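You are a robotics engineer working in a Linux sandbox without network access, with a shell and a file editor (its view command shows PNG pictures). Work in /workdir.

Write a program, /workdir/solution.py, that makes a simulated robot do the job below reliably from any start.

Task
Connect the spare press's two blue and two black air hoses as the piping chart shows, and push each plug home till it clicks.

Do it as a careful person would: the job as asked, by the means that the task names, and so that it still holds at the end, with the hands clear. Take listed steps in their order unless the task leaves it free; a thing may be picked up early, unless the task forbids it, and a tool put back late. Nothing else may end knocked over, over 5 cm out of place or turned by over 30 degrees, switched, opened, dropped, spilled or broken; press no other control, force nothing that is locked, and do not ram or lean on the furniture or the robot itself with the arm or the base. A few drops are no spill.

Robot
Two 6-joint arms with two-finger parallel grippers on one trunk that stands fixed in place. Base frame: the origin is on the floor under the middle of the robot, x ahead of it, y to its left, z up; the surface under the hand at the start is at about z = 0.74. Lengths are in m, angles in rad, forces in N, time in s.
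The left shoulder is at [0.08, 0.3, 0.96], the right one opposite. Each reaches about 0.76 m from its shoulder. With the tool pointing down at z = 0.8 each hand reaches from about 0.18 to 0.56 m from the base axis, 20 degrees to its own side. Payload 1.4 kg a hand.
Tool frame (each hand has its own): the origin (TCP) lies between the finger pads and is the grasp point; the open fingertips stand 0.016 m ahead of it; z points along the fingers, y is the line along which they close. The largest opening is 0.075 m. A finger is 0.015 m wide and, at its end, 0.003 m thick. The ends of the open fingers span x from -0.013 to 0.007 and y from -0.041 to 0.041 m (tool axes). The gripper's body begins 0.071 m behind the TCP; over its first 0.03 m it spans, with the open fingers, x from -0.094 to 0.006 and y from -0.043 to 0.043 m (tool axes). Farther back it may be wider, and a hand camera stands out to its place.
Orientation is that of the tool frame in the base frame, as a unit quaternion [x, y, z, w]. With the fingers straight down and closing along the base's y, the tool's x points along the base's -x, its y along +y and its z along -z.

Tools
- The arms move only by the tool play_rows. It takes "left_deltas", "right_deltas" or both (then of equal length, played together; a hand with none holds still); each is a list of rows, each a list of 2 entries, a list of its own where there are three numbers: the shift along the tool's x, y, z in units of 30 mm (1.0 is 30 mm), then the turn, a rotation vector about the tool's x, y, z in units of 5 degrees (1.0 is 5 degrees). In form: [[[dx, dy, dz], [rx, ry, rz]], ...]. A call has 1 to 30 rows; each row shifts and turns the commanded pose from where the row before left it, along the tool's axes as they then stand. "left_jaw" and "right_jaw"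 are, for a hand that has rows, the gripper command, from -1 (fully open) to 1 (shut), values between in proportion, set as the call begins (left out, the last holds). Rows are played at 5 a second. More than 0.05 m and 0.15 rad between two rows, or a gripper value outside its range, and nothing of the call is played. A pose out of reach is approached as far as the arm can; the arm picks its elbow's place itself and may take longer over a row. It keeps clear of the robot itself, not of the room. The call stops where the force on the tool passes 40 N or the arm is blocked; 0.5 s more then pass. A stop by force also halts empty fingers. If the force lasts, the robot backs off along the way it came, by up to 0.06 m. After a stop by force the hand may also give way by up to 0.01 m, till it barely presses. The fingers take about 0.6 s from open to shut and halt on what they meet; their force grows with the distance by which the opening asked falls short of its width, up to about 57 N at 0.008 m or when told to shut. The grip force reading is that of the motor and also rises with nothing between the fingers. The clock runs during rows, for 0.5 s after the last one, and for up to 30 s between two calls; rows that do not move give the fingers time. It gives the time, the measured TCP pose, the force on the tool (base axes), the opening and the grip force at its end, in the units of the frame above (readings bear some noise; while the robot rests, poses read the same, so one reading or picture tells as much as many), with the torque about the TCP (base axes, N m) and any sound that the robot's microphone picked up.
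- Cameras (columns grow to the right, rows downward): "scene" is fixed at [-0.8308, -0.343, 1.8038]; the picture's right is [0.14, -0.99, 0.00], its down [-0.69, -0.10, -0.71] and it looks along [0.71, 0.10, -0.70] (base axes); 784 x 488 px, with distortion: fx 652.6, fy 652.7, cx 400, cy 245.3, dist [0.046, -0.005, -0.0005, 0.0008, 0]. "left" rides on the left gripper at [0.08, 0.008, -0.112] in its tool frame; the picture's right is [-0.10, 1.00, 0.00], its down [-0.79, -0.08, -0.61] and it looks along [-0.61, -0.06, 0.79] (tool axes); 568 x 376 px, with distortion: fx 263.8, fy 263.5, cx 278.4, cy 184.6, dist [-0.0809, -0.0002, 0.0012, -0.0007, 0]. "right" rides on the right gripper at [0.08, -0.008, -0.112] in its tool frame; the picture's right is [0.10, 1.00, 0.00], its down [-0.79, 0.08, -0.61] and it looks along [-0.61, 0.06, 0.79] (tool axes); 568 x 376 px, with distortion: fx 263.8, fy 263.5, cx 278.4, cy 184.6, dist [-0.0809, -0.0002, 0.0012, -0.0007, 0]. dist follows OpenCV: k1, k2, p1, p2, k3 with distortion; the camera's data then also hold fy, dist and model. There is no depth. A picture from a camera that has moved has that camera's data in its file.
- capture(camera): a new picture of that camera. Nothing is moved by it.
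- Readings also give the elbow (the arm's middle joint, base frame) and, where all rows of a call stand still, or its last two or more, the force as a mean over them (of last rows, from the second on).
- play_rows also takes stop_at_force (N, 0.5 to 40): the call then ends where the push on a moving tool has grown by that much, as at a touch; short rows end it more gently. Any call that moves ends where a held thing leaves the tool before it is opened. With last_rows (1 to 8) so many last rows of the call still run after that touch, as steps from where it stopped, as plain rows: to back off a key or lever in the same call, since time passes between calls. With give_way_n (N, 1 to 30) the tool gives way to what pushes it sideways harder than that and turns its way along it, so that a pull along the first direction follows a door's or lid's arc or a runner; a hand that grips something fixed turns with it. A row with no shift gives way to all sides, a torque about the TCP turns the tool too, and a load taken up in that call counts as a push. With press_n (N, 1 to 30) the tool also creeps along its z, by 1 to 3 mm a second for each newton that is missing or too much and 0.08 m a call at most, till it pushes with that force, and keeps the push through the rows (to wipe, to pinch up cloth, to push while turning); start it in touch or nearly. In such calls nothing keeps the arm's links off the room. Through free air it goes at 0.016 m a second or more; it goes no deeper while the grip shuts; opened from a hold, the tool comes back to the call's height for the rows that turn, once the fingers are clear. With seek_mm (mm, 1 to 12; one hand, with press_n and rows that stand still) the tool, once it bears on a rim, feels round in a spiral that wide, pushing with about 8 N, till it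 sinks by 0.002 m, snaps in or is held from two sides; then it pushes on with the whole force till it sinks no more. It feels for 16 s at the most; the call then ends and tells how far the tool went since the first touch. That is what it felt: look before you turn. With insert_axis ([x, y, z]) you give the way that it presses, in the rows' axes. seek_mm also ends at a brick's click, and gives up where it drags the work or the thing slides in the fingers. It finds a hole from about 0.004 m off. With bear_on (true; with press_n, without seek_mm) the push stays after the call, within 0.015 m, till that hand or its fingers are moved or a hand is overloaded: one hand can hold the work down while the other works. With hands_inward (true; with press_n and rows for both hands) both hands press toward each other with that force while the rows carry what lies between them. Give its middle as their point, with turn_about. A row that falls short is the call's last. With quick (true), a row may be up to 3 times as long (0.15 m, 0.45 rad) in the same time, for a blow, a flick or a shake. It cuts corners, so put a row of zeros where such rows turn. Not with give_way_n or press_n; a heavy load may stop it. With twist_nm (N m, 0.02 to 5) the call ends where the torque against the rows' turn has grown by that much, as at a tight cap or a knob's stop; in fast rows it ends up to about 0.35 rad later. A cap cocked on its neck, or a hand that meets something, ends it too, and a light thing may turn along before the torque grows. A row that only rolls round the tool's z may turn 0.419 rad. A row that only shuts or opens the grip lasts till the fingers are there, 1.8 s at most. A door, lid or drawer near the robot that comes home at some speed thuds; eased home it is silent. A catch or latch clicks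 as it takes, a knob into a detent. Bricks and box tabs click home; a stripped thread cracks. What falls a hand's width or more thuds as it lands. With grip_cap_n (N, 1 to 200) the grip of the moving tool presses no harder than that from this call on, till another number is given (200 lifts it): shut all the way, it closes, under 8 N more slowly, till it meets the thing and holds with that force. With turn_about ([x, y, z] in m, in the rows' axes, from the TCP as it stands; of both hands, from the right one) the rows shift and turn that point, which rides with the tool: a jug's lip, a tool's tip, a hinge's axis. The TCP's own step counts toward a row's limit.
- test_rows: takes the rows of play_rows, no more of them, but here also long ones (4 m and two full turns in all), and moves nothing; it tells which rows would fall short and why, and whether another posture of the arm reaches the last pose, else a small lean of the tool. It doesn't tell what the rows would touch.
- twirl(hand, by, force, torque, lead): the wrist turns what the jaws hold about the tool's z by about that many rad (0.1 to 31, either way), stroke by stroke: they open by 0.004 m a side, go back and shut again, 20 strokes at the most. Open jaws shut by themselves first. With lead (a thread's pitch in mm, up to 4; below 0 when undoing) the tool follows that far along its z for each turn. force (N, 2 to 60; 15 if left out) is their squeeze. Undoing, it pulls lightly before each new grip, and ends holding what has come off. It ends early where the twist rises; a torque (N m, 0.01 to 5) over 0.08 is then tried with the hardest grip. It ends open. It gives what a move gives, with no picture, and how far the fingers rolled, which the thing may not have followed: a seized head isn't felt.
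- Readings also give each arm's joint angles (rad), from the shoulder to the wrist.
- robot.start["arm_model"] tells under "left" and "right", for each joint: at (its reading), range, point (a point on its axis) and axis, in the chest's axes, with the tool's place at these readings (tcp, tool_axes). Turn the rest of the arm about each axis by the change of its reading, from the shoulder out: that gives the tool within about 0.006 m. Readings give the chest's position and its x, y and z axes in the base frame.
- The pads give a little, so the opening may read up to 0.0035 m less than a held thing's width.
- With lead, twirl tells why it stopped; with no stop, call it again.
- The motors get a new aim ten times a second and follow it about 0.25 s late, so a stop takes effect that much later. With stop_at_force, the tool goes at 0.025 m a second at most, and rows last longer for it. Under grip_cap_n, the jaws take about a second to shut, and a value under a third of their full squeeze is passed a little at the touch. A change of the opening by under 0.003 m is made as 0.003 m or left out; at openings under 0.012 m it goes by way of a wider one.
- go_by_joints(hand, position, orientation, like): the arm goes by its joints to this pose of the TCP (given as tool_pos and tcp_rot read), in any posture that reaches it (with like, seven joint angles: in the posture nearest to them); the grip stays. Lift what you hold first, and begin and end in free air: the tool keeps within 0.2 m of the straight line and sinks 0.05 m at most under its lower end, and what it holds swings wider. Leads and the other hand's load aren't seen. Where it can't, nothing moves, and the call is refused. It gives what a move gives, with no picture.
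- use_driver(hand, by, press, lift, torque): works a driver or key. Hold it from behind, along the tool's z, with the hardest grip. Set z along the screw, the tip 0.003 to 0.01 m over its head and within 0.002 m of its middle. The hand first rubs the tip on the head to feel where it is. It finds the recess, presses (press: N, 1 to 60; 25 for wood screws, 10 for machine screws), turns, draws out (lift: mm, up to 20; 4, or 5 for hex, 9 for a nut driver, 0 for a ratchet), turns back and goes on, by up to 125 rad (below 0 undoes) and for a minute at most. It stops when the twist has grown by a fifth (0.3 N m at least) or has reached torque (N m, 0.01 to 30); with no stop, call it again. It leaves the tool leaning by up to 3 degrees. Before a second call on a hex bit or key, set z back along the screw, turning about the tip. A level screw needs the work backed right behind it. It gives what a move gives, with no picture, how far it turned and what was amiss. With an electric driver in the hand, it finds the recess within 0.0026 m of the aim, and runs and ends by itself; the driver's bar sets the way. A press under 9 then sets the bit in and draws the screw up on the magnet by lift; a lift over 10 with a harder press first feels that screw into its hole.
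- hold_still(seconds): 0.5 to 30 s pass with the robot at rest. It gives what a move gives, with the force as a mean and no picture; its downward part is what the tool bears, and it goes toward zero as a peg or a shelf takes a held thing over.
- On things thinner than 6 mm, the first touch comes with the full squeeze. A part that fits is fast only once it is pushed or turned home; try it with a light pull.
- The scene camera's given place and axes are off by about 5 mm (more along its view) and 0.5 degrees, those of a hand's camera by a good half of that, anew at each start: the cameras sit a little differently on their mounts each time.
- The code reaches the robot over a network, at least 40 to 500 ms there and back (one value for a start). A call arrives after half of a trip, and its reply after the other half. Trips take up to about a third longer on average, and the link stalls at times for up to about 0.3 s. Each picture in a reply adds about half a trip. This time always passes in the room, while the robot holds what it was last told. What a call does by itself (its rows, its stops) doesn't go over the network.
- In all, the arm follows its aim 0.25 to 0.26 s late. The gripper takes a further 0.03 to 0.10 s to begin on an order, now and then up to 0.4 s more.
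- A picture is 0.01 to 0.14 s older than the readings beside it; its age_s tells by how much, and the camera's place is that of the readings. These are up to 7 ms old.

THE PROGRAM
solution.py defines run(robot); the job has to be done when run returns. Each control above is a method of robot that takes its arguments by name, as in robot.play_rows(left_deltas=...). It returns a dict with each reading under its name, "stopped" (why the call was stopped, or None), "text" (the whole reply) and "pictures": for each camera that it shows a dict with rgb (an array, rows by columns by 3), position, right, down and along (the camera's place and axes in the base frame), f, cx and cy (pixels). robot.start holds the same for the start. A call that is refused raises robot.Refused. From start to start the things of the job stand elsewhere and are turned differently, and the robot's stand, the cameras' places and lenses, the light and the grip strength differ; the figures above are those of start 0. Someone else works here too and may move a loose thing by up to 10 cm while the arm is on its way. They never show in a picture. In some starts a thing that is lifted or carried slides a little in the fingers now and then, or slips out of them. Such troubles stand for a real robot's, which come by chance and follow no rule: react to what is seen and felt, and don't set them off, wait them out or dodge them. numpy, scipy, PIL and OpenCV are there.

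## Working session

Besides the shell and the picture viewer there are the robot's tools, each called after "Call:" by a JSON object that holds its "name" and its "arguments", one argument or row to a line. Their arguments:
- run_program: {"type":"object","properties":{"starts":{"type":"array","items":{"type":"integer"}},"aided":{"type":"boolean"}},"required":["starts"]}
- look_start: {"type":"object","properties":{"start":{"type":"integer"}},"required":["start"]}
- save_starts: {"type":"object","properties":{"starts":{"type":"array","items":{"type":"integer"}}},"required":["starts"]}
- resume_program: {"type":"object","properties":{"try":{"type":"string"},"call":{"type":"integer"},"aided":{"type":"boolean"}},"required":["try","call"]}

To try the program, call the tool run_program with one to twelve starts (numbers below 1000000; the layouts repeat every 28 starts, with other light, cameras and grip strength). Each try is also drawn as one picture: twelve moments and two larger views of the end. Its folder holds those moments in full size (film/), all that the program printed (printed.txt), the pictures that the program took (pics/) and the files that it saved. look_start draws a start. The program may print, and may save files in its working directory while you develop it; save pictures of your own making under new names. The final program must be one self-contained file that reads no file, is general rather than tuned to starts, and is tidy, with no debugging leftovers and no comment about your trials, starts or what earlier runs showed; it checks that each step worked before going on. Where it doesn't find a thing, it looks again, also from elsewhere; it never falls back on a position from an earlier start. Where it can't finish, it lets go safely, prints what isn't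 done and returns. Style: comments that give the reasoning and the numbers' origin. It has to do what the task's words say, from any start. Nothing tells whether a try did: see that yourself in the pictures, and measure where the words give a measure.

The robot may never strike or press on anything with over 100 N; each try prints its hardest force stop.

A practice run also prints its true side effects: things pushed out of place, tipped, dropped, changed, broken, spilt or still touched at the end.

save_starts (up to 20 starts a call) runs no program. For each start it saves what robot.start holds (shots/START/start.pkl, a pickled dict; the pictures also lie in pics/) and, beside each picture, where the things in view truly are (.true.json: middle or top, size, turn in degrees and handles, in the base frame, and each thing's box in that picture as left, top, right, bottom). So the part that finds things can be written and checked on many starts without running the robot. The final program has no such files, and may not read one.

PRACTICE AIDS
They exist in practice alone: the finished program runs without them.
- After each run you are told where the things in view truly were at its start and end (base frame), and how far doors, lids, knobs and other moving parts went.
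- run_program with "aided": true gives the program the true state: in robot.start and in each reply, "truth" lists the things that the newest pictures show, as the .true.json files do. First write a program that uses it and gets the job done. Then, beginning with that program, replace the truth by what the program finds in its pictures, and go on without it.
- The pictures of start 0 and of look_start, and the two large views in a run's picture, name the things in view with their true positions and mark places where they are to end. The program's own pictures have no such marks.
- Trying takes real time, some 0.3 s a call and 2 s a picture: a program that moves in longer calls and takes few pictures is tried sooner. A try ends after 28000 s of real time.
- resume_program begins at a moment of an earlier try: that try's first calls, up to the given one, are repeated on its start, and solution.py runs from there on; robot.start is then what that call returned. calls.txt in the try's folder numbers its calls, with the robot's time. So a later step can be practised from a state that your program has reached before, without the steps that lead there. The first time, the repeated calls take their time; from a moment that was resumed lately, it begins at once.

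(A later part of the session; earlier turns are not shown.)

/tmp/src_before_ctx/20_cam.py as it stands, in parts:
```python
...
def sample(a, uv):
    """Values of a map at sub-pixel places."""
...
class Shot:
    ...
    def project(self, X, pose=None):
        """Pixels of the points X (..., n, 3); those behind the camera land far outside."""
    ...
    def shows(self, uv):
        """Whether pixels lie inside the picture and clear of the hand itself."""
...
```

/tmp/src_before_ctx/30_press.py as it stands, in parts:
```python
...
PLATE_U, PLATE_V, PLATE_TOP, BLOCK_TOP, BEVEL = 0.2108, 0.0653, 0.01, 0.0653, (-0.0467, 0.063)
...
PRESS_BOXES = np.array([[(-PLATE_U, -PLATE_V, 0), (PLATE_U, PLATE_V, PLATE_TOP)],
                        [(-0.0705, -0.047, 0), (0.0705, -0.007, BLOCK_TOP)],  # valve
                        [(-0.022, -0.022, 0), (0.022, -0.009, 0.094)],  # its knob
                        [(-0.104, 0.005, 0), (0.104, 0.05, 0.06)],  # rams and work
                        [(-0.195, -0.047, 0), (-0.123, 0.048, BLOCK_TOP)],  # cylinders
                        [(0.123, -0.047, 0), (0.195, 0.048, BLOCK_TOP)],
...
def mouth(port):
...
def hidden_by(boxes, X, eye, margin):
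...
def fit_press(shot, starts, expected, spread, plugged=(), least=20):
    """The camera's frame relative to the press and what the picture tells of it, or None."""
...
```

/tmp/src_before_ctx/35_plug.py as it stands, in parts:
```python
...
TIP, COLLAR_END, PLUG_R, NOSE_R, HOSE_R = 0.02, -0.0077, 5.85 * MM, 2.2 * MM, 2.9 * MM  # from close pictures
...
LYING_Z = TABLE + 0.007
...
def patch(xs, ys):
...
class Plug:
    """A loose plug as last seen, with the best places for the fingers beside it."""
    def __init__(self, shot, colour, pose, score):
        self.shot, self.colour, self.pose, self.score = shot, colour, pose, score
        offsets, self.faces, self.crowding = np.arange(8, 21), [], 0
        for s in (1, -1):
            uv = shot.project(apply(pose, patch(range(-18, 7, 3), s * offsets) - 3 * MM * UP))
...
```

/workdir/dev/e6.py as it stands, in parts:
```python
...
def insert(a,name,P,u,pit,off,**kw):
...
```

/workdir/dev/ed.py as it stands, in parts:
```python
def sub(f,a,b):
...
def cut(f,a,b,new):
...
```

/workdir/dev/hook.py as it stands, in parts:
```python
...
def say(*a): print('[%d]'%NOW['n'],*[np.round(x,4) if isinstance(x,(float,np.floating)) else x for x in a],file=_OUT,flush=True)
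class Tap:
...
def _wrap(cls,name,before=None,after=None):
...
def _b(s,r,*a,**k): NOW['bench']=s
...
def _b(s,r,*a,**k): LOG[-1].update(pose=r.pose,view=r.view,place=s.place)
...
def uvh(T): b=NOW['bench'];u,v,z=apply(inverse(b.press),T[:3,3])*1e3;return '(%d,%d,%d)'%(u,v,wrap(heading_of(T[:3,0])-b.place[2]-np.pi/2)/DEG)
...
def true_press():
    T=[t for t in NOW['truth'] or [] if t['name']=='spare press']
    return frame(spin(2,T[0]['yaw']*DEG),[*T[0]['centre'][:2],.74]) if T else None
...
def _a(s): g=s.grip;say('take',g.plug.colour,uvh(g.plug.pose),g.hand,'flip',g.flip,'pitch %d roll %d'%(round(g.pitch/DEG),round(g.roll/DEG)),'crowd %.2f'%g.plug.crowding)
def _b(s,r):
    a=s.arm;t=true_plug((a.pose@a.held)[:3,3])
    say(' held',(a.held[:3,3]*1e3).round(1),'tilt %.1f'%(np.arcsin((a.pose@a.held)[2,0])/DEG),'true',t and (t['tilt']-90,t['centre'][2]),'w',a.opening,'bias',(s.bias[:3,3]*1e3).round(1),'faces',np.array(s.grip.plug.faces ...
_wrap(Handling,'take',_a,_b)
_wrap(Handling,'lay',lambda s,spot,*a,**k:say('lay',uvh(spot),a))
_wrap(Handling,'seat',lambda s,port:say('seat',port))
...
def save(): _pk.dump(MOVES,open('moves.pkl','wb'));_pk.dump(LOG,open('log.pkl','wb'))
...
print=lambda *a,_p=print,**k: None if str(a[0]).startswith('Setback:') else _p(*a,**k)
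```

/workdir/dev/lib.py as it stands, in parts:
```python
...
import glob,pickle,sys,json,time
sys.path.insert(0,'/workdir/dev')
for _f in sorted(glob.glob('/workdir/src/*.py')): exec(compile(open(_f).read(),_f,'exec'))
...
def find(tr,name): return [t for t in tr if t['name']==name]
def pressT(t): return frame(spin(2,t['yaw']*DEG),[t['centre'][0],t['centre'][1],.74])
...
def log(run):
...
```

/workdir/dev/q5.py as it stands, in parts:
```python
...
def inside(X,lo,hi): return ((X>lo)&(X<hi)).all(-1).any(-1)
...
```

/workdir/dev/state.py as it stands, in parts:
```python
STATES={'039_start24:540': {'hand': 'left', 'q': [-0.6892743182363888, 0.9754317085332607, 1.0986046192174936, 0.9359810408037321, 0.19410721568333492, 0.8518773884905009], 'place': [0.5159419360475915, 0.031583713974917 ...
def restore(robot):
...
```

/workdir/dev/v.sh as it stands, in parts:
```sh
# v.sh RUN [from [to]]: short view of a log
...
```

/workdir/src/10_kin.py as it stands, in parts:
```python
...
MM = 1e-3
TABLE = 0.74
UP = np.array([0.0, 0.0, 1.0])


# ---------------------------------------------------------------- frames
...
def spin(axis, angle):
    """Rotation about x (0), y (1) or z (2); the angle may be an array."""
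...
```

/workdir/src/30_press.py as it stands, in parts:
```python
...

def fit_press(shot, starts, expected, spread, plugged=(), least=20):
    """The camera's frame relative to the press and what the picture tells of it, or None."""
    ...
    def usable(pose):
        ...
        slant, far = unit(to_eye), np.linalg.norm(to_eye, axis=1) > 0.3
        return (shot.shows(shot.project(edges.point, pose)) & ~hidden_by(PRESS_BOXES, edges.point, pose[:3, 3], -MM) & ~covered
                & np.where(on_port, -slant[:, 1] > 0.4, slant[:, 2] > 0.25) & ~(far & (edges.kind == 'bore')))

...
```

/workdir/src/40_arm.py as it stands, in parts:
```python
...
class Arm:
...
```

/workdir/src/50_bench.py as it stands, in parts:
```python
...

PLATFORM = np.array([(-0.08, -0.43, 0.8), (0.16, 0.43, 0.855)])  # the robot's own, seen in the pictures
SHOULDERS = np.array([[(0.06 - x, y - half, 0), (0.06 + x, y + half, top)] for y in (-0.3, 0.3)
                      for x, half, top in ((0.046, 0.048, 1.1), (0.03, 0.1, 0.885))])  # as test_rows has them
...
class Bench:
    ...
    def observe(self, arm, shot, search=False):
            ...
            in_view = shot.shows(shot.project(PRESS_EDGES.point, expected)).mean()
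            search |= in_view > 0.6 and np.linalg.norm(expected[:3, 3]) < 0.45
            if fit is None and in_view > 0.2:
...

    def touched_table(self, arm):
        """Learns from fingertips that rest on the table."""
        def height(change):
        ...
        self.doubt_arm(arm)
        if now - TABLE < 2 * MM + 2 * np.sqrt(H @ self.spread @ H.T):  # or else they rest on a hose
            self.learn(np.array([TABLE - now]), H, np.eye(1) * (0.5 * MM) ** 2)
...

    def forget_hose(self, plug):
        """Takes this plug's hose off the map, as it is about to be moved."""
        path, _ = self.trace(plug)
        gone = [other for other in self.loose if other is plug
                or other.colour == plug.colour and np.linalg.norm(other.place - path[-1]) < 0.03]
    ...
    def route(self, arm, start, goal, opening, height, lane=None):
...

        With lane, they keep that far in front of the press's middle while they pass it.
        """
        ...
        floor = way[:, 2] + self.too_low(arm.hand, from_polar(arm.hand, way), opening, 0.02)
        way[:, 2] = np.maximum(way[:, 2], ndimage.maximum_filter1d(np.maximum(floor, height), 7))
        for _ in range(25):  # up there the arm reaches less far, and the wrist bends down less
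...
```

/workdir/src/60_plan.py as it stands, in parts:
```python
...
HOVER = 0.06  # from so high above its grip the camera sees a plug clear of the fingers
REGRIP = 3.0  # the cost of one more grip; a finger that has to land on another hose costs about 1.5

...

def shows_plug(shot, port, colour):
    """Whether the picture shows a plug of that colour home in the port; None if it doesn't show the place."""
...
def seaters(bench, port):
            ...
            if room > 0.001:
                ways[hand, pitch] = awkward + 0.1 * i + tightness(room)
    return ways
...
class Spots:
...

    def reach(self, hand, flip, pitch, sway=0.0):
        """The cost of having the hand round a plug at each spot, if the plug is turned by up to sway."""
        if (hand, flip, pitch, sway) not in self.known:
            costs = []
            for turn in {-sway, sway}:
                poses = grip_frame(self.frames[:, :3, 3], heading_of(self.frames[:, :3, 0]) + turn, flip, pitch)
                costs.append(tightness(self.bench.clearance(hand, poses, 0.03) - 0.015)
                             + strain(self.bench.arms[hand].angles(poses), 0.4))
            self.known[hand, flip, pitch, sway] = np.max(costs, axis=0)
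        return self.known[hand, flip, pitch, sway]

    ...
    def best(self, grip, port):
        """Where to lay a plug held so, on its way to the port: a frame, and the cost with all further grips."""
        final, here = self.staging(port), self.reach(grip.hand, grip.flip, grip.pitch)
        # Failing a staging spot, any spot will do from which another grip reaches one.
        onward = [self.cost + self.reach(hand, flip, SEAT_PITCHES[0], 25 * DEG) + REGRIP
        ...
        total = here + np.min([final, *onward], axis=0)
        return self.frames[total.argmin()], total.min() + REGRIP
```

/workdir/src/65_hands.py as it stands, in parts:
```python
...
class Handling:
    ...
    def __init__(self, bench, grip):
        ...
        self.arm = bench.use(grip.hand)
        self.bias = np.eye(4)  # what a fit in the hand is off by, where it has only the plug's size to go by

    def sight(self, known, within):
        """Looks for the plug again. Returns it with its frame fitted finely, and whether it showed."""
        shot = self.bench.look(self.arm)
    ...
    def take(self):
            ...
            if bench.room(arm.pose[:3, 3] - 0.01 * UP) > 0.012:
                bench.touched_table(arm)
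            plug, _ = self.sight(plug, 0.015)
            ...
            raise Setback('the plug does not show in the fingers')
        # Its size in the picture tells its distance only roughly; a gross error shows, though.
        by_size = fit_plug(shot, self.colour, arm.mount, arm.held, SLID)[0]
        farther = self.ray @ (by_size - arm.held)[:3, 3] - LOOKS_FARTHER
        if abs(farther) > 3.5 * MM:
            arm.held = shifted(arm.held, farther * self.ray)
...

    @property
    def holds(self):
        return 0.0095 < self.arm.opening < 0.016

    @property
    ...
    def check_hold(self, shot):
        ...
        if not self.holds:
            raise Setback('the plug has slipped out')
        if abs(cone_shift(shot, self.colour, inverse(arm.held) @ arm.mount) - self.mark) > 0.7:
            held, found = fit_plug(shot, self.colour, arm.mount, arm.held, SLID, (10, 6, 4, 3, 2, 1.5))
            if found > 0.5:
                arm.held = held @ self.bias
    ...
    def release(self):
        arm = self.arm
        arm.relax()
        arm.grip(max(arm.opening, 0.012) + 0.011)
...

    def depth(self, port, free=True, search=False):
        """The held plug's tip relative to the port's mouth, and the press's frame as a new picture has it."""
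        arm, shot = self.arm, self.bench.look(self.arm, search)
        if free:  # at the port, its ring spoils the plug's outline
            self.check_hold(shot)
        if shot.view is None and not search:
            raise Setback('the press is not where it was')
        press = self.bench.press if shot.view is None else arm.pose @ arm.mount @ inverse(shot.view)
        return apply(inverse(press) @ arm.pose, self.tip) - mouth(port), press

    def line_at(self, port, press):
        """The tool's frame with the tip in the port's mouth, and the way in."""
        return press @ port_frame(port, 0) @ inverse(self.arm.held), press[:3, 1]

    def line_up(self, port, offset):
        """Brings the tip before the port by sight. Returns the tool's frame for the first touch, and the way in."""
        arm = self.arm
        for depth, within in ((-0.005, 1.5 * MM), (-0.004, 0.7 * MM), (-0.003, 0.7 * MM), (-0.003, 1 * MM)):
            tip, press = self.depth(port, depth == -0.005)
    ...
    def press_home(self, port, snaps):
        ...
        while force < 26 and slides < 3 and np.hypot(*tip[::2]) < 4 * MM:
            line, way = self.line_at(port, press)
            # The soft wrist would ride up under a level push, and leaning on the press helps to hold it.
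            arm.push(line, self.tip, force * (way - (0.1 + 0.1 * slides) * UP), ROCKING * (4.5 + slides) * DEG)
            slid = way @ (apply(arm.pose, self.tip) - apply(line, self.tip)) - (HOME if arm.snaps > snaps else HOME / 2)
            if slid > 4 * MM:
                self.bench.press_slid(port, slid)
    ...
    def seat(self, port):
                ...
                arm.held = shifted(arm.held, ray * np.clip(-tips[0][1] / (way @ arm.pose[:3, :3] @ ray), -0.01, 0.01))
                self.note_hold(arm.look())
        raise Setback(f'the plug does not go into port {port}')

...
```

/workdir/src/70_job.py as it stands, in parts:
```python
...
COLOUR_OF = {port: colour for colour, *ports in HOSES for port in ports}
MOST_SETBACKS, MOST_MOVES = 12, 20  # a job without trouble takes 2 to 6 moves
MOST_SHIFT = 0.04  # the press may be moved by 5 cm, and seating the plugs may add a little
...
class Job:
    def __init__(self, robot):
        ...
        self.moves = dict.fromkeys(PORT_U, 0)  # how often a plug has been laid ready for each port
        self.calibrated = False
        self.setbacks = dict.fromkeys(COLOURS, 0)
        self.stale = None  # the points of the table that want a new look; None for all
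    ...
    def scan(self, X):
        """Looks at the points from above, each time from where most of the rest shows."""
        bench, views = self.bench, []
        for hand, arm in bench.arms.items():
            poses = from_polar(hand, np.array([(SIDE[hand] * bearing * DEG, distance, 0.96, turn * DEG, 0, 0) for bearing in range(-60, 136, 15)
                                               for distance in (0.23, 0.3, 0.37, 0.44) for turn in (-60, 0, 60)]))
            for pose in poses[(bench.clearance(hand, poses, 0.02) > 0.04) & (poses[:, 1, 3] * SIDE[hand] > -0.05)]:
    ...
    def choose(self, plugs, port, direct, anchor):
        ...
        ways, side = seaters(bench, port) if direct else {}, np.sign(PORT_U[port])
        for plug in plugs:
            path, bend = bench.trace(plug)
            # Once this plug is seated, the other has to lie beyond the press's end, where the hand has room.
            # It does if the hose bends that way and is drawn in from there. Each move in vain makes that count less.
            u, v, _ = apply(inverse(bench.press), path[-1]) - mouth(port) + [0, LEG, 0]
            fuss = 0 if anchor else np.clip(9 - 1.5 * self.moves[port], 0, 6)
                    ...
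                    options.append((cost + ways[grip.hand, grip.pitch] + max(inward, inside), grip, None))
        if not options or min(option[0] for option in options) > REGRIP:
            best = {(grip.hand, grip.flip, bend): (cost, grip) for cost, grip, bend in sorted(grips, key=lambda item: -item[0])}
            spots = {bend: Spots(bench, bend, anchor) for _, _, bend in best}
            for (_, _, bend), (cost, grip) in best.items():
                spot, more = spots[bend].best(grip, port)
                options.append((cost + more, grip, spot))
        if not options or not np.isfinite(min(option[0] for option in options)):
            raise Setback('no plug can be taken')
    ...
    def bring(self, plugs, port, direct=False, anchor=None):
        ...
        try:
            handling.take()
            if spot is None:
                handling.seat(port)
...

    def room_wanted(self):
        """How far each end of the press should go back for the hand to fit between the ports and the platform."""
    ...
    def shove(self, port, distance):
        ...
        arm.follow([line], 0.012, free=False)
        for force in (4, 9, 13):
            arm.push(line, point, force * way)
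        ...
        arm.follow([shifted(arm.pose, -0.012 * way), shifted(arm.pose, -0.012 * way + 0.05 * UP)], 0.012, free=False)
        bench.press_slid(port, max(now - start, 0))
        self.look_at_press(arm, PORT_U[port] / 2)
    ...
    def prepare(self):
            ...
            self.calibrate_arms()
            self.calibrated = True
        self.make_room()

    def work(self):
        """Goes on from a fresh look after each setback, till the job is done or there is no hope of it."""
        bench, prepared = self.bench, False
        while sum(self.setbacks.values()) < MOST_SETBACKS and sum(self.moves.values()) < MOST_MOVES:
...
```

View /tmp/a.png

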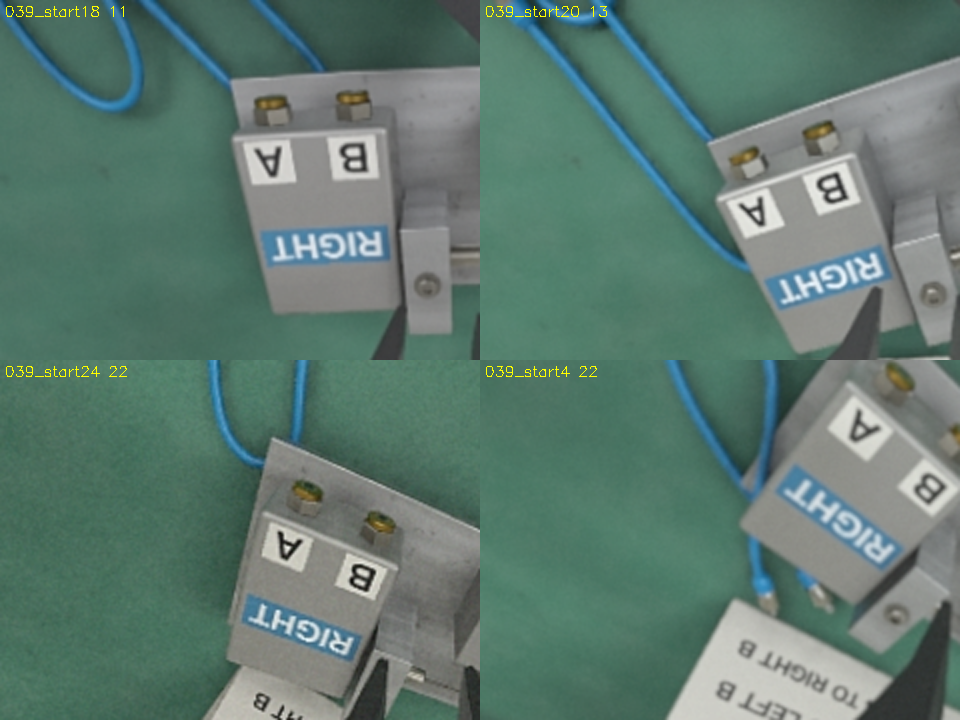

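```bash
cd /workdir; cat > /tmp/t.py <<'E'
import sys;sys.path.insert(0,'/workdir/dev')
from lib import *
for r in ('039_start18','039_start20'):
    last=None;print(r);P0=None
    for e in log(r):
        p=find(e['truth'] or [],'spare press')
        if not p: continue
        P=pressT(p[0]);P0=P if P0 is None else P0
        k=(p[0]['centre'][2],*(apply(inverse(P0)@P,(.18,0,0))[:2]*1e3).round(),p[0]['yaw'])
        if last is None or k[0]!=last[0] or np.abs(np.subtract(k,last)[1:3]).max()>8: print('  ',e['n'],*k);last=k
E
python3 /tmp/t.py; W=150 sh dev/v.sh 039_start18 0 620 | grep -av "held\|touch" | head -40
```

```text
039_start18
   1 0.789 180.0 0.0 -137.0
   28 0.789 183.0 48.0 -130.0
   788 0.789 186.0 58.0 -133.0
   808 0.789 181.0 9.0 -140.0
   969 0.789 173.0 -24.0 -145.0
039_start20
   1 0.789 180.0 0.0 -123.0
   105 0.789 192.0 90.0 -117.0
[13] room wanted (0.024, 0.048)
[23]   pushes 4:2.0/0 9:3.4/0 13:25.1/2 13:55.7/3
[28] shoved RIGHT A 0.03 F 13.0 moved [ 8.4  2.8 25. ] err [2.1 2.4] room [13, 13, 13, 13, 11, 9, 13, 13]
[53] scan u(203,-203,-148)0.0 u(292,-121,-138)0.6 a(-443,5,-5)0.4 a(-404,0,-5)0.3 a(-364,-46,-16)0.1 a(-328,-63,-18)0.0 u(290,-291,176)0.0 u(340,-292,
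[53] take black (-364,-46,-16) right flip 0 pitch 12 roll 0 crowd 0.05
[90] lay (360,39,-29) (True,)
[118] scan u(290,-292,-179)0.1 u(340,-294,-174)0.1 u(292,-124,-138)0.3 u(198,-200,-149)0.3 a(150,-125,88)1.7 a(-406,7,-9)0.2 a(-445,11,-5)0.3 a(350,27
[118] take black (350,27,-3) right flip 0 pitch 12 roll 0 crowd 0.01
[135] seat RIGHT B
[142] SETBACK the press is not where it was ['bring', 'seat', 'line_up', 'depth'] 
[143] lay (399,0,0) (False,)
[176] scan u(293,-120,-138)0.5 a(400,-11,7)0.4 u(333,-293,-174)0.1 u(283,-293,178)0.0 u(209,-196,-140)0.0 a(250,-211,107)0.5 a(-438,7,-5)0.4 a(-401,-1
[176] take black (400,-11,7) right flip 0 pitch 12 roll 0 crowd 0.39
[235] seat RIGHT B
[242] SETBACK the press is not where it was ['bring', 'seat', 'line_up', 'depth'] 
[243] lay (399,0,14) (False,)
[279] scan u(296,-118,-129)1.4 a(404,0,18)0.5 a(292,-174,99)0.0 u(274,-295,167)0.0 u(333,-291,-179)0.1 u(227,-184,-129)0.1 a(-436,3,-7)0.3 a(-398,-1,-
[279] take black (292,-174,99) right flip 1 pitch 12 roll 0 crowd 0.03
[299] lay (479,-280,-165) (True,)
[320] scan a(-435,3,-7)0.3 a(-398,-1,-7)0.2 u(225,-183,-129)0.0 a(479,-279,-168)0.4 u(273,-291,170)0.0 u(330,-289,-179)0.1 a(449,-278,-161)0.2 u(295,-
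[320] take black (479,-279,-168) right flip 0 pitch 12 roll 0 crowd 0.41
[340] seat RIGHT B
[346] SETBACK the press is not where it was ['bring', 'seat', 'approach', 'depth'] 
[347] lay (479,-200,-150) (False,)
[381] scan u(227,-186,-131)0.0 a(348,-168,159)0.0 u(298,-121,-132)1.0 u(281,-294,174)0.0 u(336,-288,-174)0.0 a(483,-178,-155)0.5 a(-437,1,-5)0.3 a(-39
[381] take black (483,-178,-155) right flip 0 pitch 12 roll 0 crowd 0.48
[402] seat RIGHT B
[410]   SLID [ 0.   0.9  1.   2.7 -0.3 -0.3]
[414] SETBACK the port is not where it was ['work', 'step', 'bring', 'seat', 'approach'] 
[415] lay (479,-200,-149) (False,)
[452] scan u(227,-183,-129)0.0 u(331,-292,-168)0.0 u(279,-296,-177)0.1 u(305,-101,-119)0.2 a(326,-127,137)0.2 a(476,-181,-155)0.0 a(-437,0,-7)0.4 a(-4
[452] take black (476,-181,-155) right flip 0 pitch 6 roll 0 crowd 0.04
[486] seat RIGHT B
[495] SETBACK the port is not where it was ['work', 'step', 'bring', 'seat', 'approach'] 
[496] lay (479,-160,-135) (False,)
[530] scan u(228,-185,-135)0.2 u(280,-298,-175)0.1 u(330,-292,-164)0.0 a(301,-133,150)0.9 u(308,-102,-127)0.6 a(456,-140,-121)0.0 a(-437,0,-5)0.2 a(-3
[530] take blue (280,-298,-175) right flip 0 pitch 12 roll 0 crowd 0.08
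[551] lay (-319,-40,0) (True,)
[586] scan u(225,-183,-129)0.0 a(306,-132,152)0.0 u(309,-104,-121)0.6 a(-438,4,-5)0.3 a(-401,-1,-7)0.1 u(-431,-201,77)1.3 u(-319,-51,17)0.2
[586] take blue (-319,-51,17) right flip 0 pitch 12 roll 0 crowd 0.18
```

```bash
cd /workdir; cat > /tmp/e.py <<'E'
exec(open('/workdir/dev/ed.py').read())
# --- the platform hides parts of the press
sub('30_press.py',"def fit_press(shot, starts, expected, spread, plugged=(), least=20):","def fit_press(shot, starts, expected, spread, plugged=(), least=20):")
sub('30_press.py',"""        return (shot.shows(shot.project(edges.point, pose)) & ~hidden_by(PRESS_BOXES, edges.point, pose[:3, 3], -MM) & ~covered
""","""        hidden = (hidden_by(PRESS_BOXES, edges.point, pose[:3, 3], -MM)
                  | hidden_by(PLATFORM[None], apply(shot.pose @ inverse(pose), edges.point), shot.pose[:3, 3], 5 * MM))
        return (shot.shows(shot.project(edges.point, pose)) & ~hidden & ~covered
""")
sub('50_bench.py',"PLATFORM = np.array([(-0.08, -0.43, 0.8), (0.16, 0.43, 0.855)])  # the robot's own, seen in the pictures\n","")
sub('10_kin.py',"UP = np.array([0.0, 0.0, 1.0])\n","UP = np.array([0.0, 0.0, 1.0])\nPLATFORM = np.array([(-0.08, -0.43, 0.8), (0.16, 0.43, 0.855)])  # the robot's own, seen in the pictures\n")
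sub('50_bench.py',"search |= in_view > 0.6 and","search |= in_view > 0.6 and not behind_platform(self.press, shot.pose) and")
cut('65_hands.py','    def depth(','    def line_at(','''    def depth(self, port, free=True, search=False):
        """The held plug's tip relative to the port's mouth, and the press's frame.

        That is the one of a new picture, or, where the platform hides the port, of the last that showed it.
        """
        bench, arm = self.bench, self.arm
        hidden = behind_platform(bench.press @ port_frame(port, TIP), arm.pose @ arm.mount)
        if search or not hidden:
            shot = bench.look(arm, search)
            if free:  # at the port, its ring spoils the plug's outline
                self.check_hold(shot)
            if shot.view is None and not search:
                raise Setback('the press is not where it was')
            self.seen = np.eye(4) if shot.view is None else inverse(bench.press) @ arm.pose @ arm.mount @ inverse(shot.view)
        press = bench.press @ self.seen
        return apply(inverse(press) @ arm.pose, self.tip) - mouth(port), press

''')
sub('65_hands.py',"where it has only the plug's size to go by\n","where it has only the plug's size to go by\n        self.mark = None  # how wide the held plug's cone shows\n        self.seen = np.eye(4)  # the press as the last picture had it, relative to the running estimate\n")
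sub('65_hands.py',"""            raise Setback('the plug has slipped out')
        if abs(cone_shift""","""            raise Setback('the plug has slipped out')
        if behind_platform(arm.pose @ arm.held, arm.pose @ arm.mount):
            return
        if abs(cone_shift""")
sub('65_hands.py',"""                self.note_hold(arm.look())
""","""                if not behind_platform(arm.pose @ arm.held, arm.pose @ arm.mount):
                    self.note_hold(arm.look())
""")
# --- by-size correction only for crowded grips
sub('65_hands.py',"""        # Its size in the picture tells its distance only roughly; a gross error shows, though.
""","""        # Among other hoses it may have lain higher or lower than the fingertips told. Its size in the picture
        # tells its distance only roughly, but shows a gross error.
""")
sub('65_hands.py',"if abs(farther) > 3.5 * MM:","if abs(farther) > (3.5 if grip.plug.crowding > 0.6 else 7) * MM:")
sub('65_hands.py',"bench.touched_table(arm)","bench.touched_table(arm, grip.plug.crowding < 0.25)")
sub('50_bench.py',"def touched_table(self, arm):\n        \"\"\"Learns from fingertips that rest on the table.\"\"\"","def touched_table(self, arm, surely):\n        \"\"\"Learns from fingertips that rest on the table; unless that is sure, they may rest on a hose.\"\"\"")
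sub('50_bench.py',"if now - TABLE < 2 * MM + 2 * np.sqrt(H @ self.spread @ H.T):  # or else they rest on a hose","if now - TABLE < (9 if surely else 2) * MM + 2 * np.sqrt(H @ self.spread @ H.T):")
# --- shove with eased pushes
cut('70_job.py',"        for force in (4, 9, 13):","        arm.relax()","""        for force in (4, 9):
            arm.push(line, point, force * way)
        start = last = way @ apply(arm.pose, point)
        for _ in range(30):  # the force eases off as the press moves, or it would run on
            arm.push(line, point, force * way)
            now = way @ apply(arm.pose, point)
            moved = now - start - 0.25 * MM * (force - 9)  # so much the arm gives, unread
            if moved > distance - 5 * MM or force > 26:
                break
            force, last = force + 1.2 - 0.16 * (now - last) / MM - 0.6 * (moved > 3 * MM), now
""")
sub('70_job.py',"bench.press_slid(port, max(now - start, 0))","bench.press_slid(port, max(moved, 0))")
# --- pulling a hose out from under the press
sub('65_hands.py',"    def depth(",'''    def draw_out(self, side):
        """Pulls the hose out from under that end of the press, and lets go.

        It pulls along the press's length, since across that the press would ride along on the hose.
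        """
        bench, arm = self.bench, self.arm
        way, force = side * bench.press[:3, 0], 4
        line = shifted(self.grip.frame(beyond_end(bench, side, PULL[0])), 0.025 * UP)
        arm.follow([between(arm.pose, line, share) for share in (0.3, 0.6, 1)], 0.015, free=False)
        last = 0
        for _ in range(40):
            arm.push(line, self.tip, force * way)
            now = way @ (apply(arm.pose, self.tip) - apply(line, self.tip))
            if now > PULL[1] - PULL[0] or force > 30 or not self.holds:
                break
            force, last = max(force + 2 - 0.2 * (now - last) / MM, 4), now
        arm.relax()
        self.touch_down(shifted(line, now * way - 0.025 * UP))
        self.release()

    def depth(''')
sub('60_plan.py',"def shows_plug(",'''def beyond_end(bench, side, distance):
    """The frame of a plug that lies that far beyond an end of the press, and points away from it."""
    return bench.press @ frame(spin(2, np.arccos(side)), (side * (PLATE_U + distance), -0.03, LYING_Z - TABLE))


def shows_plug(''')
sub('60_plan.py',"REGRIP = 3.0","PULL = 0.07, 0.24  # from where to where a plug is drawn, beyond the press's end, to free its hose\nREGRIP = 3.0")
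E
python3 /tmp/e.py; cat > dev/x9.py <<'E'

def run(robot):
    robot=Tap(robot);j=Job(robot);b=j.bench
    j.calibrate_cameras();j.find_press();j.calibrate_arms();j.scan(j.zone((0.1,0.52),(-0.36,0.12)))
    opts=[]
    for p in b.loose:
        path,_=b.trace(p);u,v,_=apply(inverse(b.press),path).T;inside=np.maximum(np.abs(u)-PLATE_U,np.abs(v)-PLATE_V)
        print(uvh(p.pose),'%.3f'%inside.min(),inside.argmin())
        if inside.min()<0.003:
            for g,c in grips_for(b,p):
                poses=np.array([shifted(g.frame(beyond_end(b,1,d)),.025*UP) for d in PULL])
                opts.append((c+(tightness(b.clearance(g.hand,poses,.014))+strain(b.arms[g.hand].angles(poses),.3)).max(),g))
    c,g=min(opts,key=lambda o:o[0]);print(c,g.flip,g.pitch)
    H=Handling(b,g);H.take();H.draw_out(1);j.look_at_press(H.arm,.2);save()
E
sh dev/build.sh dev/x9.py
```

```text
(no output)
```

Call:
{"name": "run_program", "arguments": {
  "starts": [18,20],
  "aided": true
}}

```text
start 18: the program ran to its end; ended at 96 s after 69 calls; force stops 0; side effects: none; picture: runs/046_start18/film.png
truly, at the start (base frame, m): blue air hose middle [-0.04, -0.552, 0.747]; blue hose plug middle [-0.152, -0.525, 0.747], turned -118.0 degrees; blue hose plug middle [-0.132, -0.489, 0.747], turned -126.0 degrees; blue air hose middle [0.116, -0.523, 0.744]; blue hose plug middle [0.001, -0.525, 0.747], turned -86.0 degrees; blue hose plug middle [0.008, -0.486, 0.747], turned -89.0 degrees; black air hose middle [0.493, -0.056, 0.746]; black hose plug middle [0.588, -0.12, 0.747], turned 43.0 degrees; black hose plug middle [0.559, -0.148, 0.747], turned 35.0 degrees; black air hose middle [0.418, -0.065, 0.744]; black hose plug middle [0.495, -0.149,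 0.747], turned 28.0 degrees; black hose plug middle [0.46, -0.17, 0.747], turned 22.0 degrees; spare press middle [0.279, -0.438, 0.789], turned -137.0 degrees; piping chart middle [0.486, -0.559, 0.873], turned -130.0 degrees
truly, at the end (base frame, m): blue air hose middle [-0.041, -0.556, 0.747]; blue hose plug middle [-0.152, -0.525, 0.747], turned -119.0 degrees; blue hose plug middle [-0.13, -0.488, 0.747], turned -129.0 degrees; blue air hose middle [0.072, -0.583, 0.746]; blue hose plug middle [0.003, -0.531, 0.747], turned 77.0 degrees; blue hose plug middle [0.052, -0.74, 0.747], turned 179.0 degrees; black air hose middle [0.493, -0.056, 0.746]; black hose plug middle [0.588, -0.12, 0.747], turned 43.0 degrees; black hose plug middle [0.559, -0.148, 0.747], turned 35.0 degrees; black air hose middle [0.418, -0.065, 0.744]; black hose plug middle [0.495, -0.149, 0.747], turned 28.0 degrees; black hose plug middle [0.46, -0.17, 0.747], turned 22.0 degrees; spare press middle [0.283, -0.443, 0.789], turned -135.0 degrees; piping chart middle [0.486, -0.559, 0.873], turned -130.0 degrees
(-401,-12,7) 0.111 42
(-315,-69,-6) 0.107 0
(-353,-59,-6) 0.103 48
(232,-144,-141) -0.064 22
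(264,-121,-146) -0.054 19
(342,-237,-161) 0.050 20
(382,-227,-159) 0.051 29
0.6499735171294727 0 0.20943951023931956

start 20: the program ran to its end; ended at 109 s after 76 calls; force stops 0; side effects: none; picture: runs/046_start20/film.png
truly, at the start (base frame, m): blue air hose middle [-0.049, -0.499, 0.744]; blue hose plug middle [-0.148, -0.442, 0.747], turned -134.0 degrees; blue hose plug middle [-0.122, -0.412, 0.747], turned -141.0 degrees; blue air hose middle [0.088, -0.589, 0.745]; blue hose plug middle [-0.025, -0.569, 0.747], turned -119.0 degrees; blue hose plug middle [-0.011, -0.532, 0.747], turned 11.0 degrees; black air hose middle [0.375, -0.022, 0.744]; black hose plug middle [0.488, -0.028, 0.747], turned 74.0 degrees; black hose plug middle [0.479, -0.068, 0.747], turned 66.0 degrees; black air hose middle [0.357, -0.106, 0.744]; black hose plug middle [0.468, -0.128, 0.747], turned 66.0 degrees; black hose plug middle [0.453, -0.166, 0.747], turned 58.0 degrees; spare press middle [0.272, -0.431, 0.789], turned -123.0 degrees; piping chart middle [0.445, -0.609, 0.873], turned -138.0 degrees
truly, at the end (base frame, m): blue air hose middle [-0.049, -0.499, 0.744]; blue hose plug middle [-0.148, -0.442, 0.747], turned -134.0 degrees; blue hose plug middle [-0.122, -0.412, 0.747], turned -138.0 degrees; blue air hose middle [0.041, -0.776, 0.748]; blue hose plug middle [-0.072, -0.72, 0.747], turned 65.0 degrees; blue hose plug middle [-0.025, -0.832, 0.749], turned 64.0 degrees; black air hose middle [0.375, -0.022, 0.744]; black hose plug middle [0.488, -0.028, 0.747], turned 74.0 degrees; black hose plug middle [0.479, -0.068, 0.747], turned 66.0 degrees; black air hose middle [0.357, -0.106, 0.744]; black hose plug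 middle [0.468, -0.128, 0.747], turned 66.0 degrees; black hose plug middle [0.453, -0.166, 0.747], turned 58.0 degrees; spare press middle [0.272, -0.431, 0.787], turned -124.0 degrees; piping chart middle [0.445, -0.609, 0.873], turned -138.0 degrees
(-419,-20,20) 0.134 18
(-459,-31,22) 0.136 30
(-321,11,14) 0.063 16
(-361,4,16) 0.066 32
(203,-339,176) 0.082 23
(243,-344,174) 0.081 24
(239,-178,-161) -0.011 17
(280,-170,-167) -0.038 29
0.5801038414901278 0 0.3141592653589793
```

```bash
cd /workdir; grep -a "pushes\|SETB\|take\| >" runs/046_start{18,20}/log.txt | cut -d: -f2- | cut -c1-420
```

```text
[23] take blue (232,-144,-141) right flip 0 pitch 12 roll -10 crowd 0.00
[56]   pushes 4:-6.3/-1 7:-2.8/0 9:-1.6/0 10:-0.5/1 12:2.5/1 14:5.3/0 15:11.6/1 16:16.2/-0 17:28.0/1 16:42.3/3 16:110.3/25 4:130.9/10 4:146.4/9 4:158.1/7 4:164.0/7 5:169.0/7 6:173.3/7
[25] take blue (239,-178,-161) right flip 0 pitch 18 roll 0 crowd 0.25
[61]   pushes 4:23.5/11 4:43.3/11 4:59.0/9 4:69.6/6 4:74.8/3 5:78.6/3 6:85.2/4 7:91.6/4 8:94.7/3 9:100.5/5 10:105.5/3 11:110.7/4 12:115.8/5 13:121.9/5 14:131.4/7 14:216.9/51
```

```bash
cd /workdir; cat > /tmp/e.py <<'E'
exec(open('/workdir/dev/ed.py').read())
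sub('65_hands.py',"""            line, way = self.line_at(port, press)
            # The soft""","""            (line, way), start = self.line_at(port, press), apply(arm.pose, self.tip)
            # The soft""")
sub('65_hands.py',"""slid = way @ (apply(arm.pose, self.tip) - apply(line, self.tip)) - (HOME if arm.snaps > snaps else HOME / 2)
            if slid > 4 * MM:""","""slid = way @ (apply(arm.pose, self.tip) - start) - (arm.snaps > snaps) * HOME / 2
            if slid > 5 * MM:""")
# --- low lane
cut('50_bench.py',"        With lane, they keep","        way[:, 2] = np.maximum(way[:, 2], ndimage","""        With lane, they keep that far in front of the press's middle while they pass it, and go round
        the platform rather than over it, where a carried hose would stay lying.
        \"\"\"
        ends = np.array([polar(arm.hand, start), polar(arm.hand, goal)])
        way = np.linspace(*ends, int(np.abs((ends[1] - ends[0]) / [0.06, 0.02, 1, 0.12, 0.12, 0.12]).max()) + 3)
        if lane is not None:
            detours = np.arange(-0.3, 0.1, 0.005)
            tried = way[1:-1, None] + detours[:, None] * [0, 1, 0, 0, 0, 0]
            tried[..., 2] = np.maximum(tried[..., 2], height)
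            poses = from_polar(arm.hand, tried)
            u, v, _ = np.moveaxis(apply(inverse(self.press), poses[..., :3, 3]), -1, 0)
            cost = (np.abs(detours) + 3 * (v + lane - 2 * (np.abs(u) - 0.24).clip(0)).clip(0) + 30 * (0.215 - tried[..., 1]).clip(0)
                    + 10 * self.too_low(arm.hand, poses, opening, 0.018).clip(0))
            way[1:-1, 1] += detours[cost.argmin(1)]
        floor = way[:, 2] + self.too_low(arm.hand, from_polar(arm.hand, way), opening, 0.02 if lane is None else 0.01)
""")
sub('60_plan.py',"""                ways[hand, pitch] = awkward + 0.1 * i + tightness(room)""","""                plug = bench.press @ port_frame(port, 0)
                blind = behind_platform(plug, plug @ inverse(usual_hold(0, pitch)) @ bench.arms[hand].mount)
                ways[hand, pitch] = awkward + 0.1 * i + tightness(room) + 0.7 * blind""")
sub('65_hands.py',"behind_platform(bench.press @ port_frame(port, TIP), arm.pose @ arm.mount)","behind_platform(bench.press @ port_frame(port, 0), arm.pose @ arm.mount)")
# --- pinching a hose
sub('35_plug.py',"""        self.shot, self.colour, self.pose, self.score = shot, colour, pose, score
""","""        self.shot, self.colour, self.pose, self.score = shot, colour, pose, score
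        self.back = 0.0  # for a stretch of hose that stands in for its plug: how far behind that it lies
""")
sub('50_bench.py',"    def forget_hose(",'''    def stretches(self, plug):
        """Places on the plug's leg of the hose where that can be pinched instead."""
        path, _ = self.trace(plug)
        for i in (5, 8, 11, 14, 17):
            if self.ground[plug.colour][cells_of(path[i - 2:i + 3])].mean() > 0.2:
                stretch = Plug(plug.shot, plug.colour, frame(spin(2, heading_of(path[i - 2] - path[i + 2])), path[i]), 1)
                stretch.back = np.linalg.norm(path[i] - plug.place)
                yield stretch

    def forget_hose(''')
sub('60_plan.py',"""    def reach(self, hand, flip, pitch, sway=0.0):
        \"\"\"The cost of having the hand round a plug at each spot, if the plug is turned by up to sway.\"\"\"
        if (hand, flip, pitch, sway) not in self.known:
            costs = []
            for turn in {-sway, sway}:
                poses = grip_frame(self.frames[:, :3, 3], heading_of(self.frames[:, :3, 0]) + turn, flip, pitch)
""","""    def reach(self, hand, flip, pitch, sway=0.0, back=0.0):
        \"\"\"The cost of having the hand round a plug at each spot, or that far back on its hose, if it is turned by up to sway.\"\"\"
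        if (hand, flip, pitch, sway, back) not in self.known:
            costs, along = [], self.frames[:, :3, 0]
            for turn in {-sway, sway}:
                poses = grip_frame(self.frames[:, :3, 3] - back * along, heading_of(along) + turn, flip, pitch)
""")
sub('60_plan.py',"""            self.known[hand, flip, pitch, sway] = np.max(costs, axis=0)
        return self.known[hand, flip, pitch, sway]""","""            self.known[hand, flip, pitch, sway, back] = np.max(costs, axis=0)
        return self.known[hand, flip, pitch, sway, back]""")
sub('60_plan.py',"self.reach(grip.hand, grip.flip, grip.pitch)\n","self.reach(grip.hand, grip.flip, grip.pitch, 0, grip.plug.back)\n")
sub('60_plan.py',"return self.frames[total.argmin()], total.min() + REGRIP","return self.frames[total.argmin()] @ frame(np.eye(3), (-grip.plug.back, 0, 0)), total.min() + REGRIP")
sub('65_hands.py',"""    @property
    def holds(self):
        return 0.0095 < self.arm.opening < 0.016
""",'''    def pinch(self):
        """Takes the hose itself, where its plug is out of the fingers' reach."""
        bench, arm, grip = self.bench, self.arm, self.grip
        pose, offsets = grip.plug.pose, np.arange(-16, 17)
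        bench.travel(arm, shifted(grip.frame(pose), HOVER * UP), 0.026)
        for height in (0.03, 0.012):
            shot = arm.look()
            across = apply(pose, patch(range(-20, 1, 4), offsets) - 3 * MM * UP)
            shown = sample(shot.maps[self.colour], shot.project(across)).reshape(-1, len(offsets)).mean(0)
            shown = ndimage.uniform_filter1d(shown, 5)
            if shown.max() < 0.25:
                raise Setback('the hose is not where it was')
            pose = pose @ frame(np.eye(3), (0, offsets[np.argmax(shown - 0.02 * np.abs(offsets))] * MM, 0))
            arm.settle(shifted(grip.frame(pose), height * UP), 2 * MM)
        self.touch_down(grip.frame(pose))
        arm.grip(SHUT)
        arm.held = usual_hold(grip.flip, grip.pitch)
        if not self.holds:
            raise Setback('the fingers hold no hose, or more than one')

    @property
    def holds(self):
        """Whether the fingers stand as far apart as one plug or one hose is thick, less what the pads give."""
        return 0.002 < self.arm.opening < 0.0085 if self.grip.plug.back else 0.0095 < self.arm.opening < 0.016
''')
sub('70_job.py',"""        if not options or min(option[0] for option in options) > REGRIP:
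            best = {(grip.hand, grip.flip, bend): (cost, grip) for cost, grip, bend in sorted(grips, key=lambda item: -item[0])}
            spots = {bend: Spots(bench, bend, anchor) for _, _, bend in best}
            for (_, _, bend), (cost, grip) in best.items():
                spot, more = spots[bend].best(grip, port)
                options.append((cost + more, grip, spot))
""","""        if min((cost for cost, _, _ in grips), default=np.inf) > 2 * REGRIP:
            grips += [(cost + REGRIP + 10 * stretch.back, grip, bench.trace(plug)[1]) for plug in plugs
                      for stretch in bench.stretches(plug) for grip, cost in grips_for(bench, stretch)]
        if min((cost for cost, _, _ in options), default=np.inf) > REGRIP:
            best = {(grip.hand, grip.flip, bend): (cost, grip) for cost, grip, bend in sorted(grips, key=lambda item: -item[0])}
            spots = {bend: Spots(bench, bend, anchor) for _, _, bend in best}
            for (_, _, bend), (cost, grip) in best.items():
                spot, more = spots[bend].best(grip, port)
                options.append((cost + more, grip, spot))
""")
sub('70_job.py',"""            grips += [(cost + REGRIP + 10 * stretch.back, grip, bench.trace(plug)[1]) for plug in plugs
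                      for stretch in bench.stretches(plug) for grip, cost in grips_for(bench, stretch)]
""","""            for plug in plugs:
                path, bend = bench.trace(plug)
                grips += [(cost + REGRIP + 10 * stretch.back, grip, bend) for stretch in bench.stretches(plug, path)
                          for grip, cost in grips_for(bench, stretch)]
""")
sub('50_bench.py',"""    def stretches(self, plug):""","""    def stretches(self, plug, path):""")
sub('50_bench.py',"""        path, _ = self.trace(plug)
        for i in (5""","""        for i in (5""")
sub('70_job.py',"""            handling.take()
            if spot is None:""","""            if grip.plug.back:
                handling.pinch()
            else:
                handling.take()
            if spot is None:""")
sub('70_job.py',"    def room_wanted(",'''    def free_hose(self):
        """Pulls at a hose that runs under the press. Returns False if there is none."""
        bench, options = self.bench, []
        for plug in bench.loose:
            u, v, _ = apply(inverse(bench.press), bench.trace(plug)[0]).T
            under = (np.abs(u) < PLATE_U) & (np.abs(v) < PLATE_V)
            if under.any():
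                side = np.sign(u[under].mean())
                for grip, cost in grips_for(bench, plug):
                    poses = shifted(np.array([grip.frame(beyond_end(bench, side, far)) for far in PULL]), 0.025 * UP)
                    ends = tightness(bench.clearance(grip.hand, poses, 0.014)) + strain(bench.arms[grip.hand].angles(poses), 0.3)
                    # The plug that lies nearer has more of the way to go.
                    options.append((cost + ends.max() + 15 * side * u[0], grip, side))
        cost, grip, side = min(options, key=lambda option: option[0], default=(np.inf, None, 0))
        if cost == np.inf:
            return False
        self.pulls += 1
        handling = Handling(bench, grip)
        try:
            handling.take()
            handling.draw_out(side)
        except Setback:
            bench.failed.append(grip)
            handling.give_up(None)
            raise
        bench.doubt_press(0.005)
        self.scan(self.zone((0.1 * side, 0.56 * side), (-0.3, 0.16)))
        return True

    def room_wanted(''')
sub('70_job.py',"""            self.calibrated = True
        self.make_room()""","""            self.calibrated = True
        self.scan(self.zone((-0.52, 0.52), (-0.36, 0.12)))
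        while self.pulls < MOST_PULLS and self.free_hose():
            pass
        self.stale = []
        self.make_room()""")
sub('70_job.py',"MOST_SETBACKS, MOST_MOVES = 12, 20","MOST_SETBACKS, MOST_MOVES, MOST_PULLS = 16, 24, 4")
sub('70_job.py',"        self.calibrated = False\n","        self.calibrated, self.pulls = False, 0\n")
sub('70_job.py',"""        bench, views = self.bench, []
""","""        bench, views = self.bench, []
        if not len(X):
            return
""")
sub('70_job.py',"""        bench.press_slid(port, max(moved, 0))
""","""        bench.press_slid(port, max(moved, 0))
        self.stale = self.zone((-0.3, 0.3), (-0.1, 0.16))
""")
sub('/workdir/dev/hook.py',"_wrap(Handling,'take',_a,_b)","_wrap(Handling,'take',_a,_b)\n_wrap(Handling,'pinch',lambda s:(_a0(s),say('  PINCH',s.grip.plug.back)),lambda s,r:say('  w',s.arm.opening))")
sub('/workdir/dev/hook.py',"def _b(s,r):\n    a=s.arm;t=true_plug","_a0=_a\ndef _b(s,r):\n    a=s.arm;t=true_plug")
E
python3 /tmp/e.py; sh dev/build.sh
```

```text
(no output)
```

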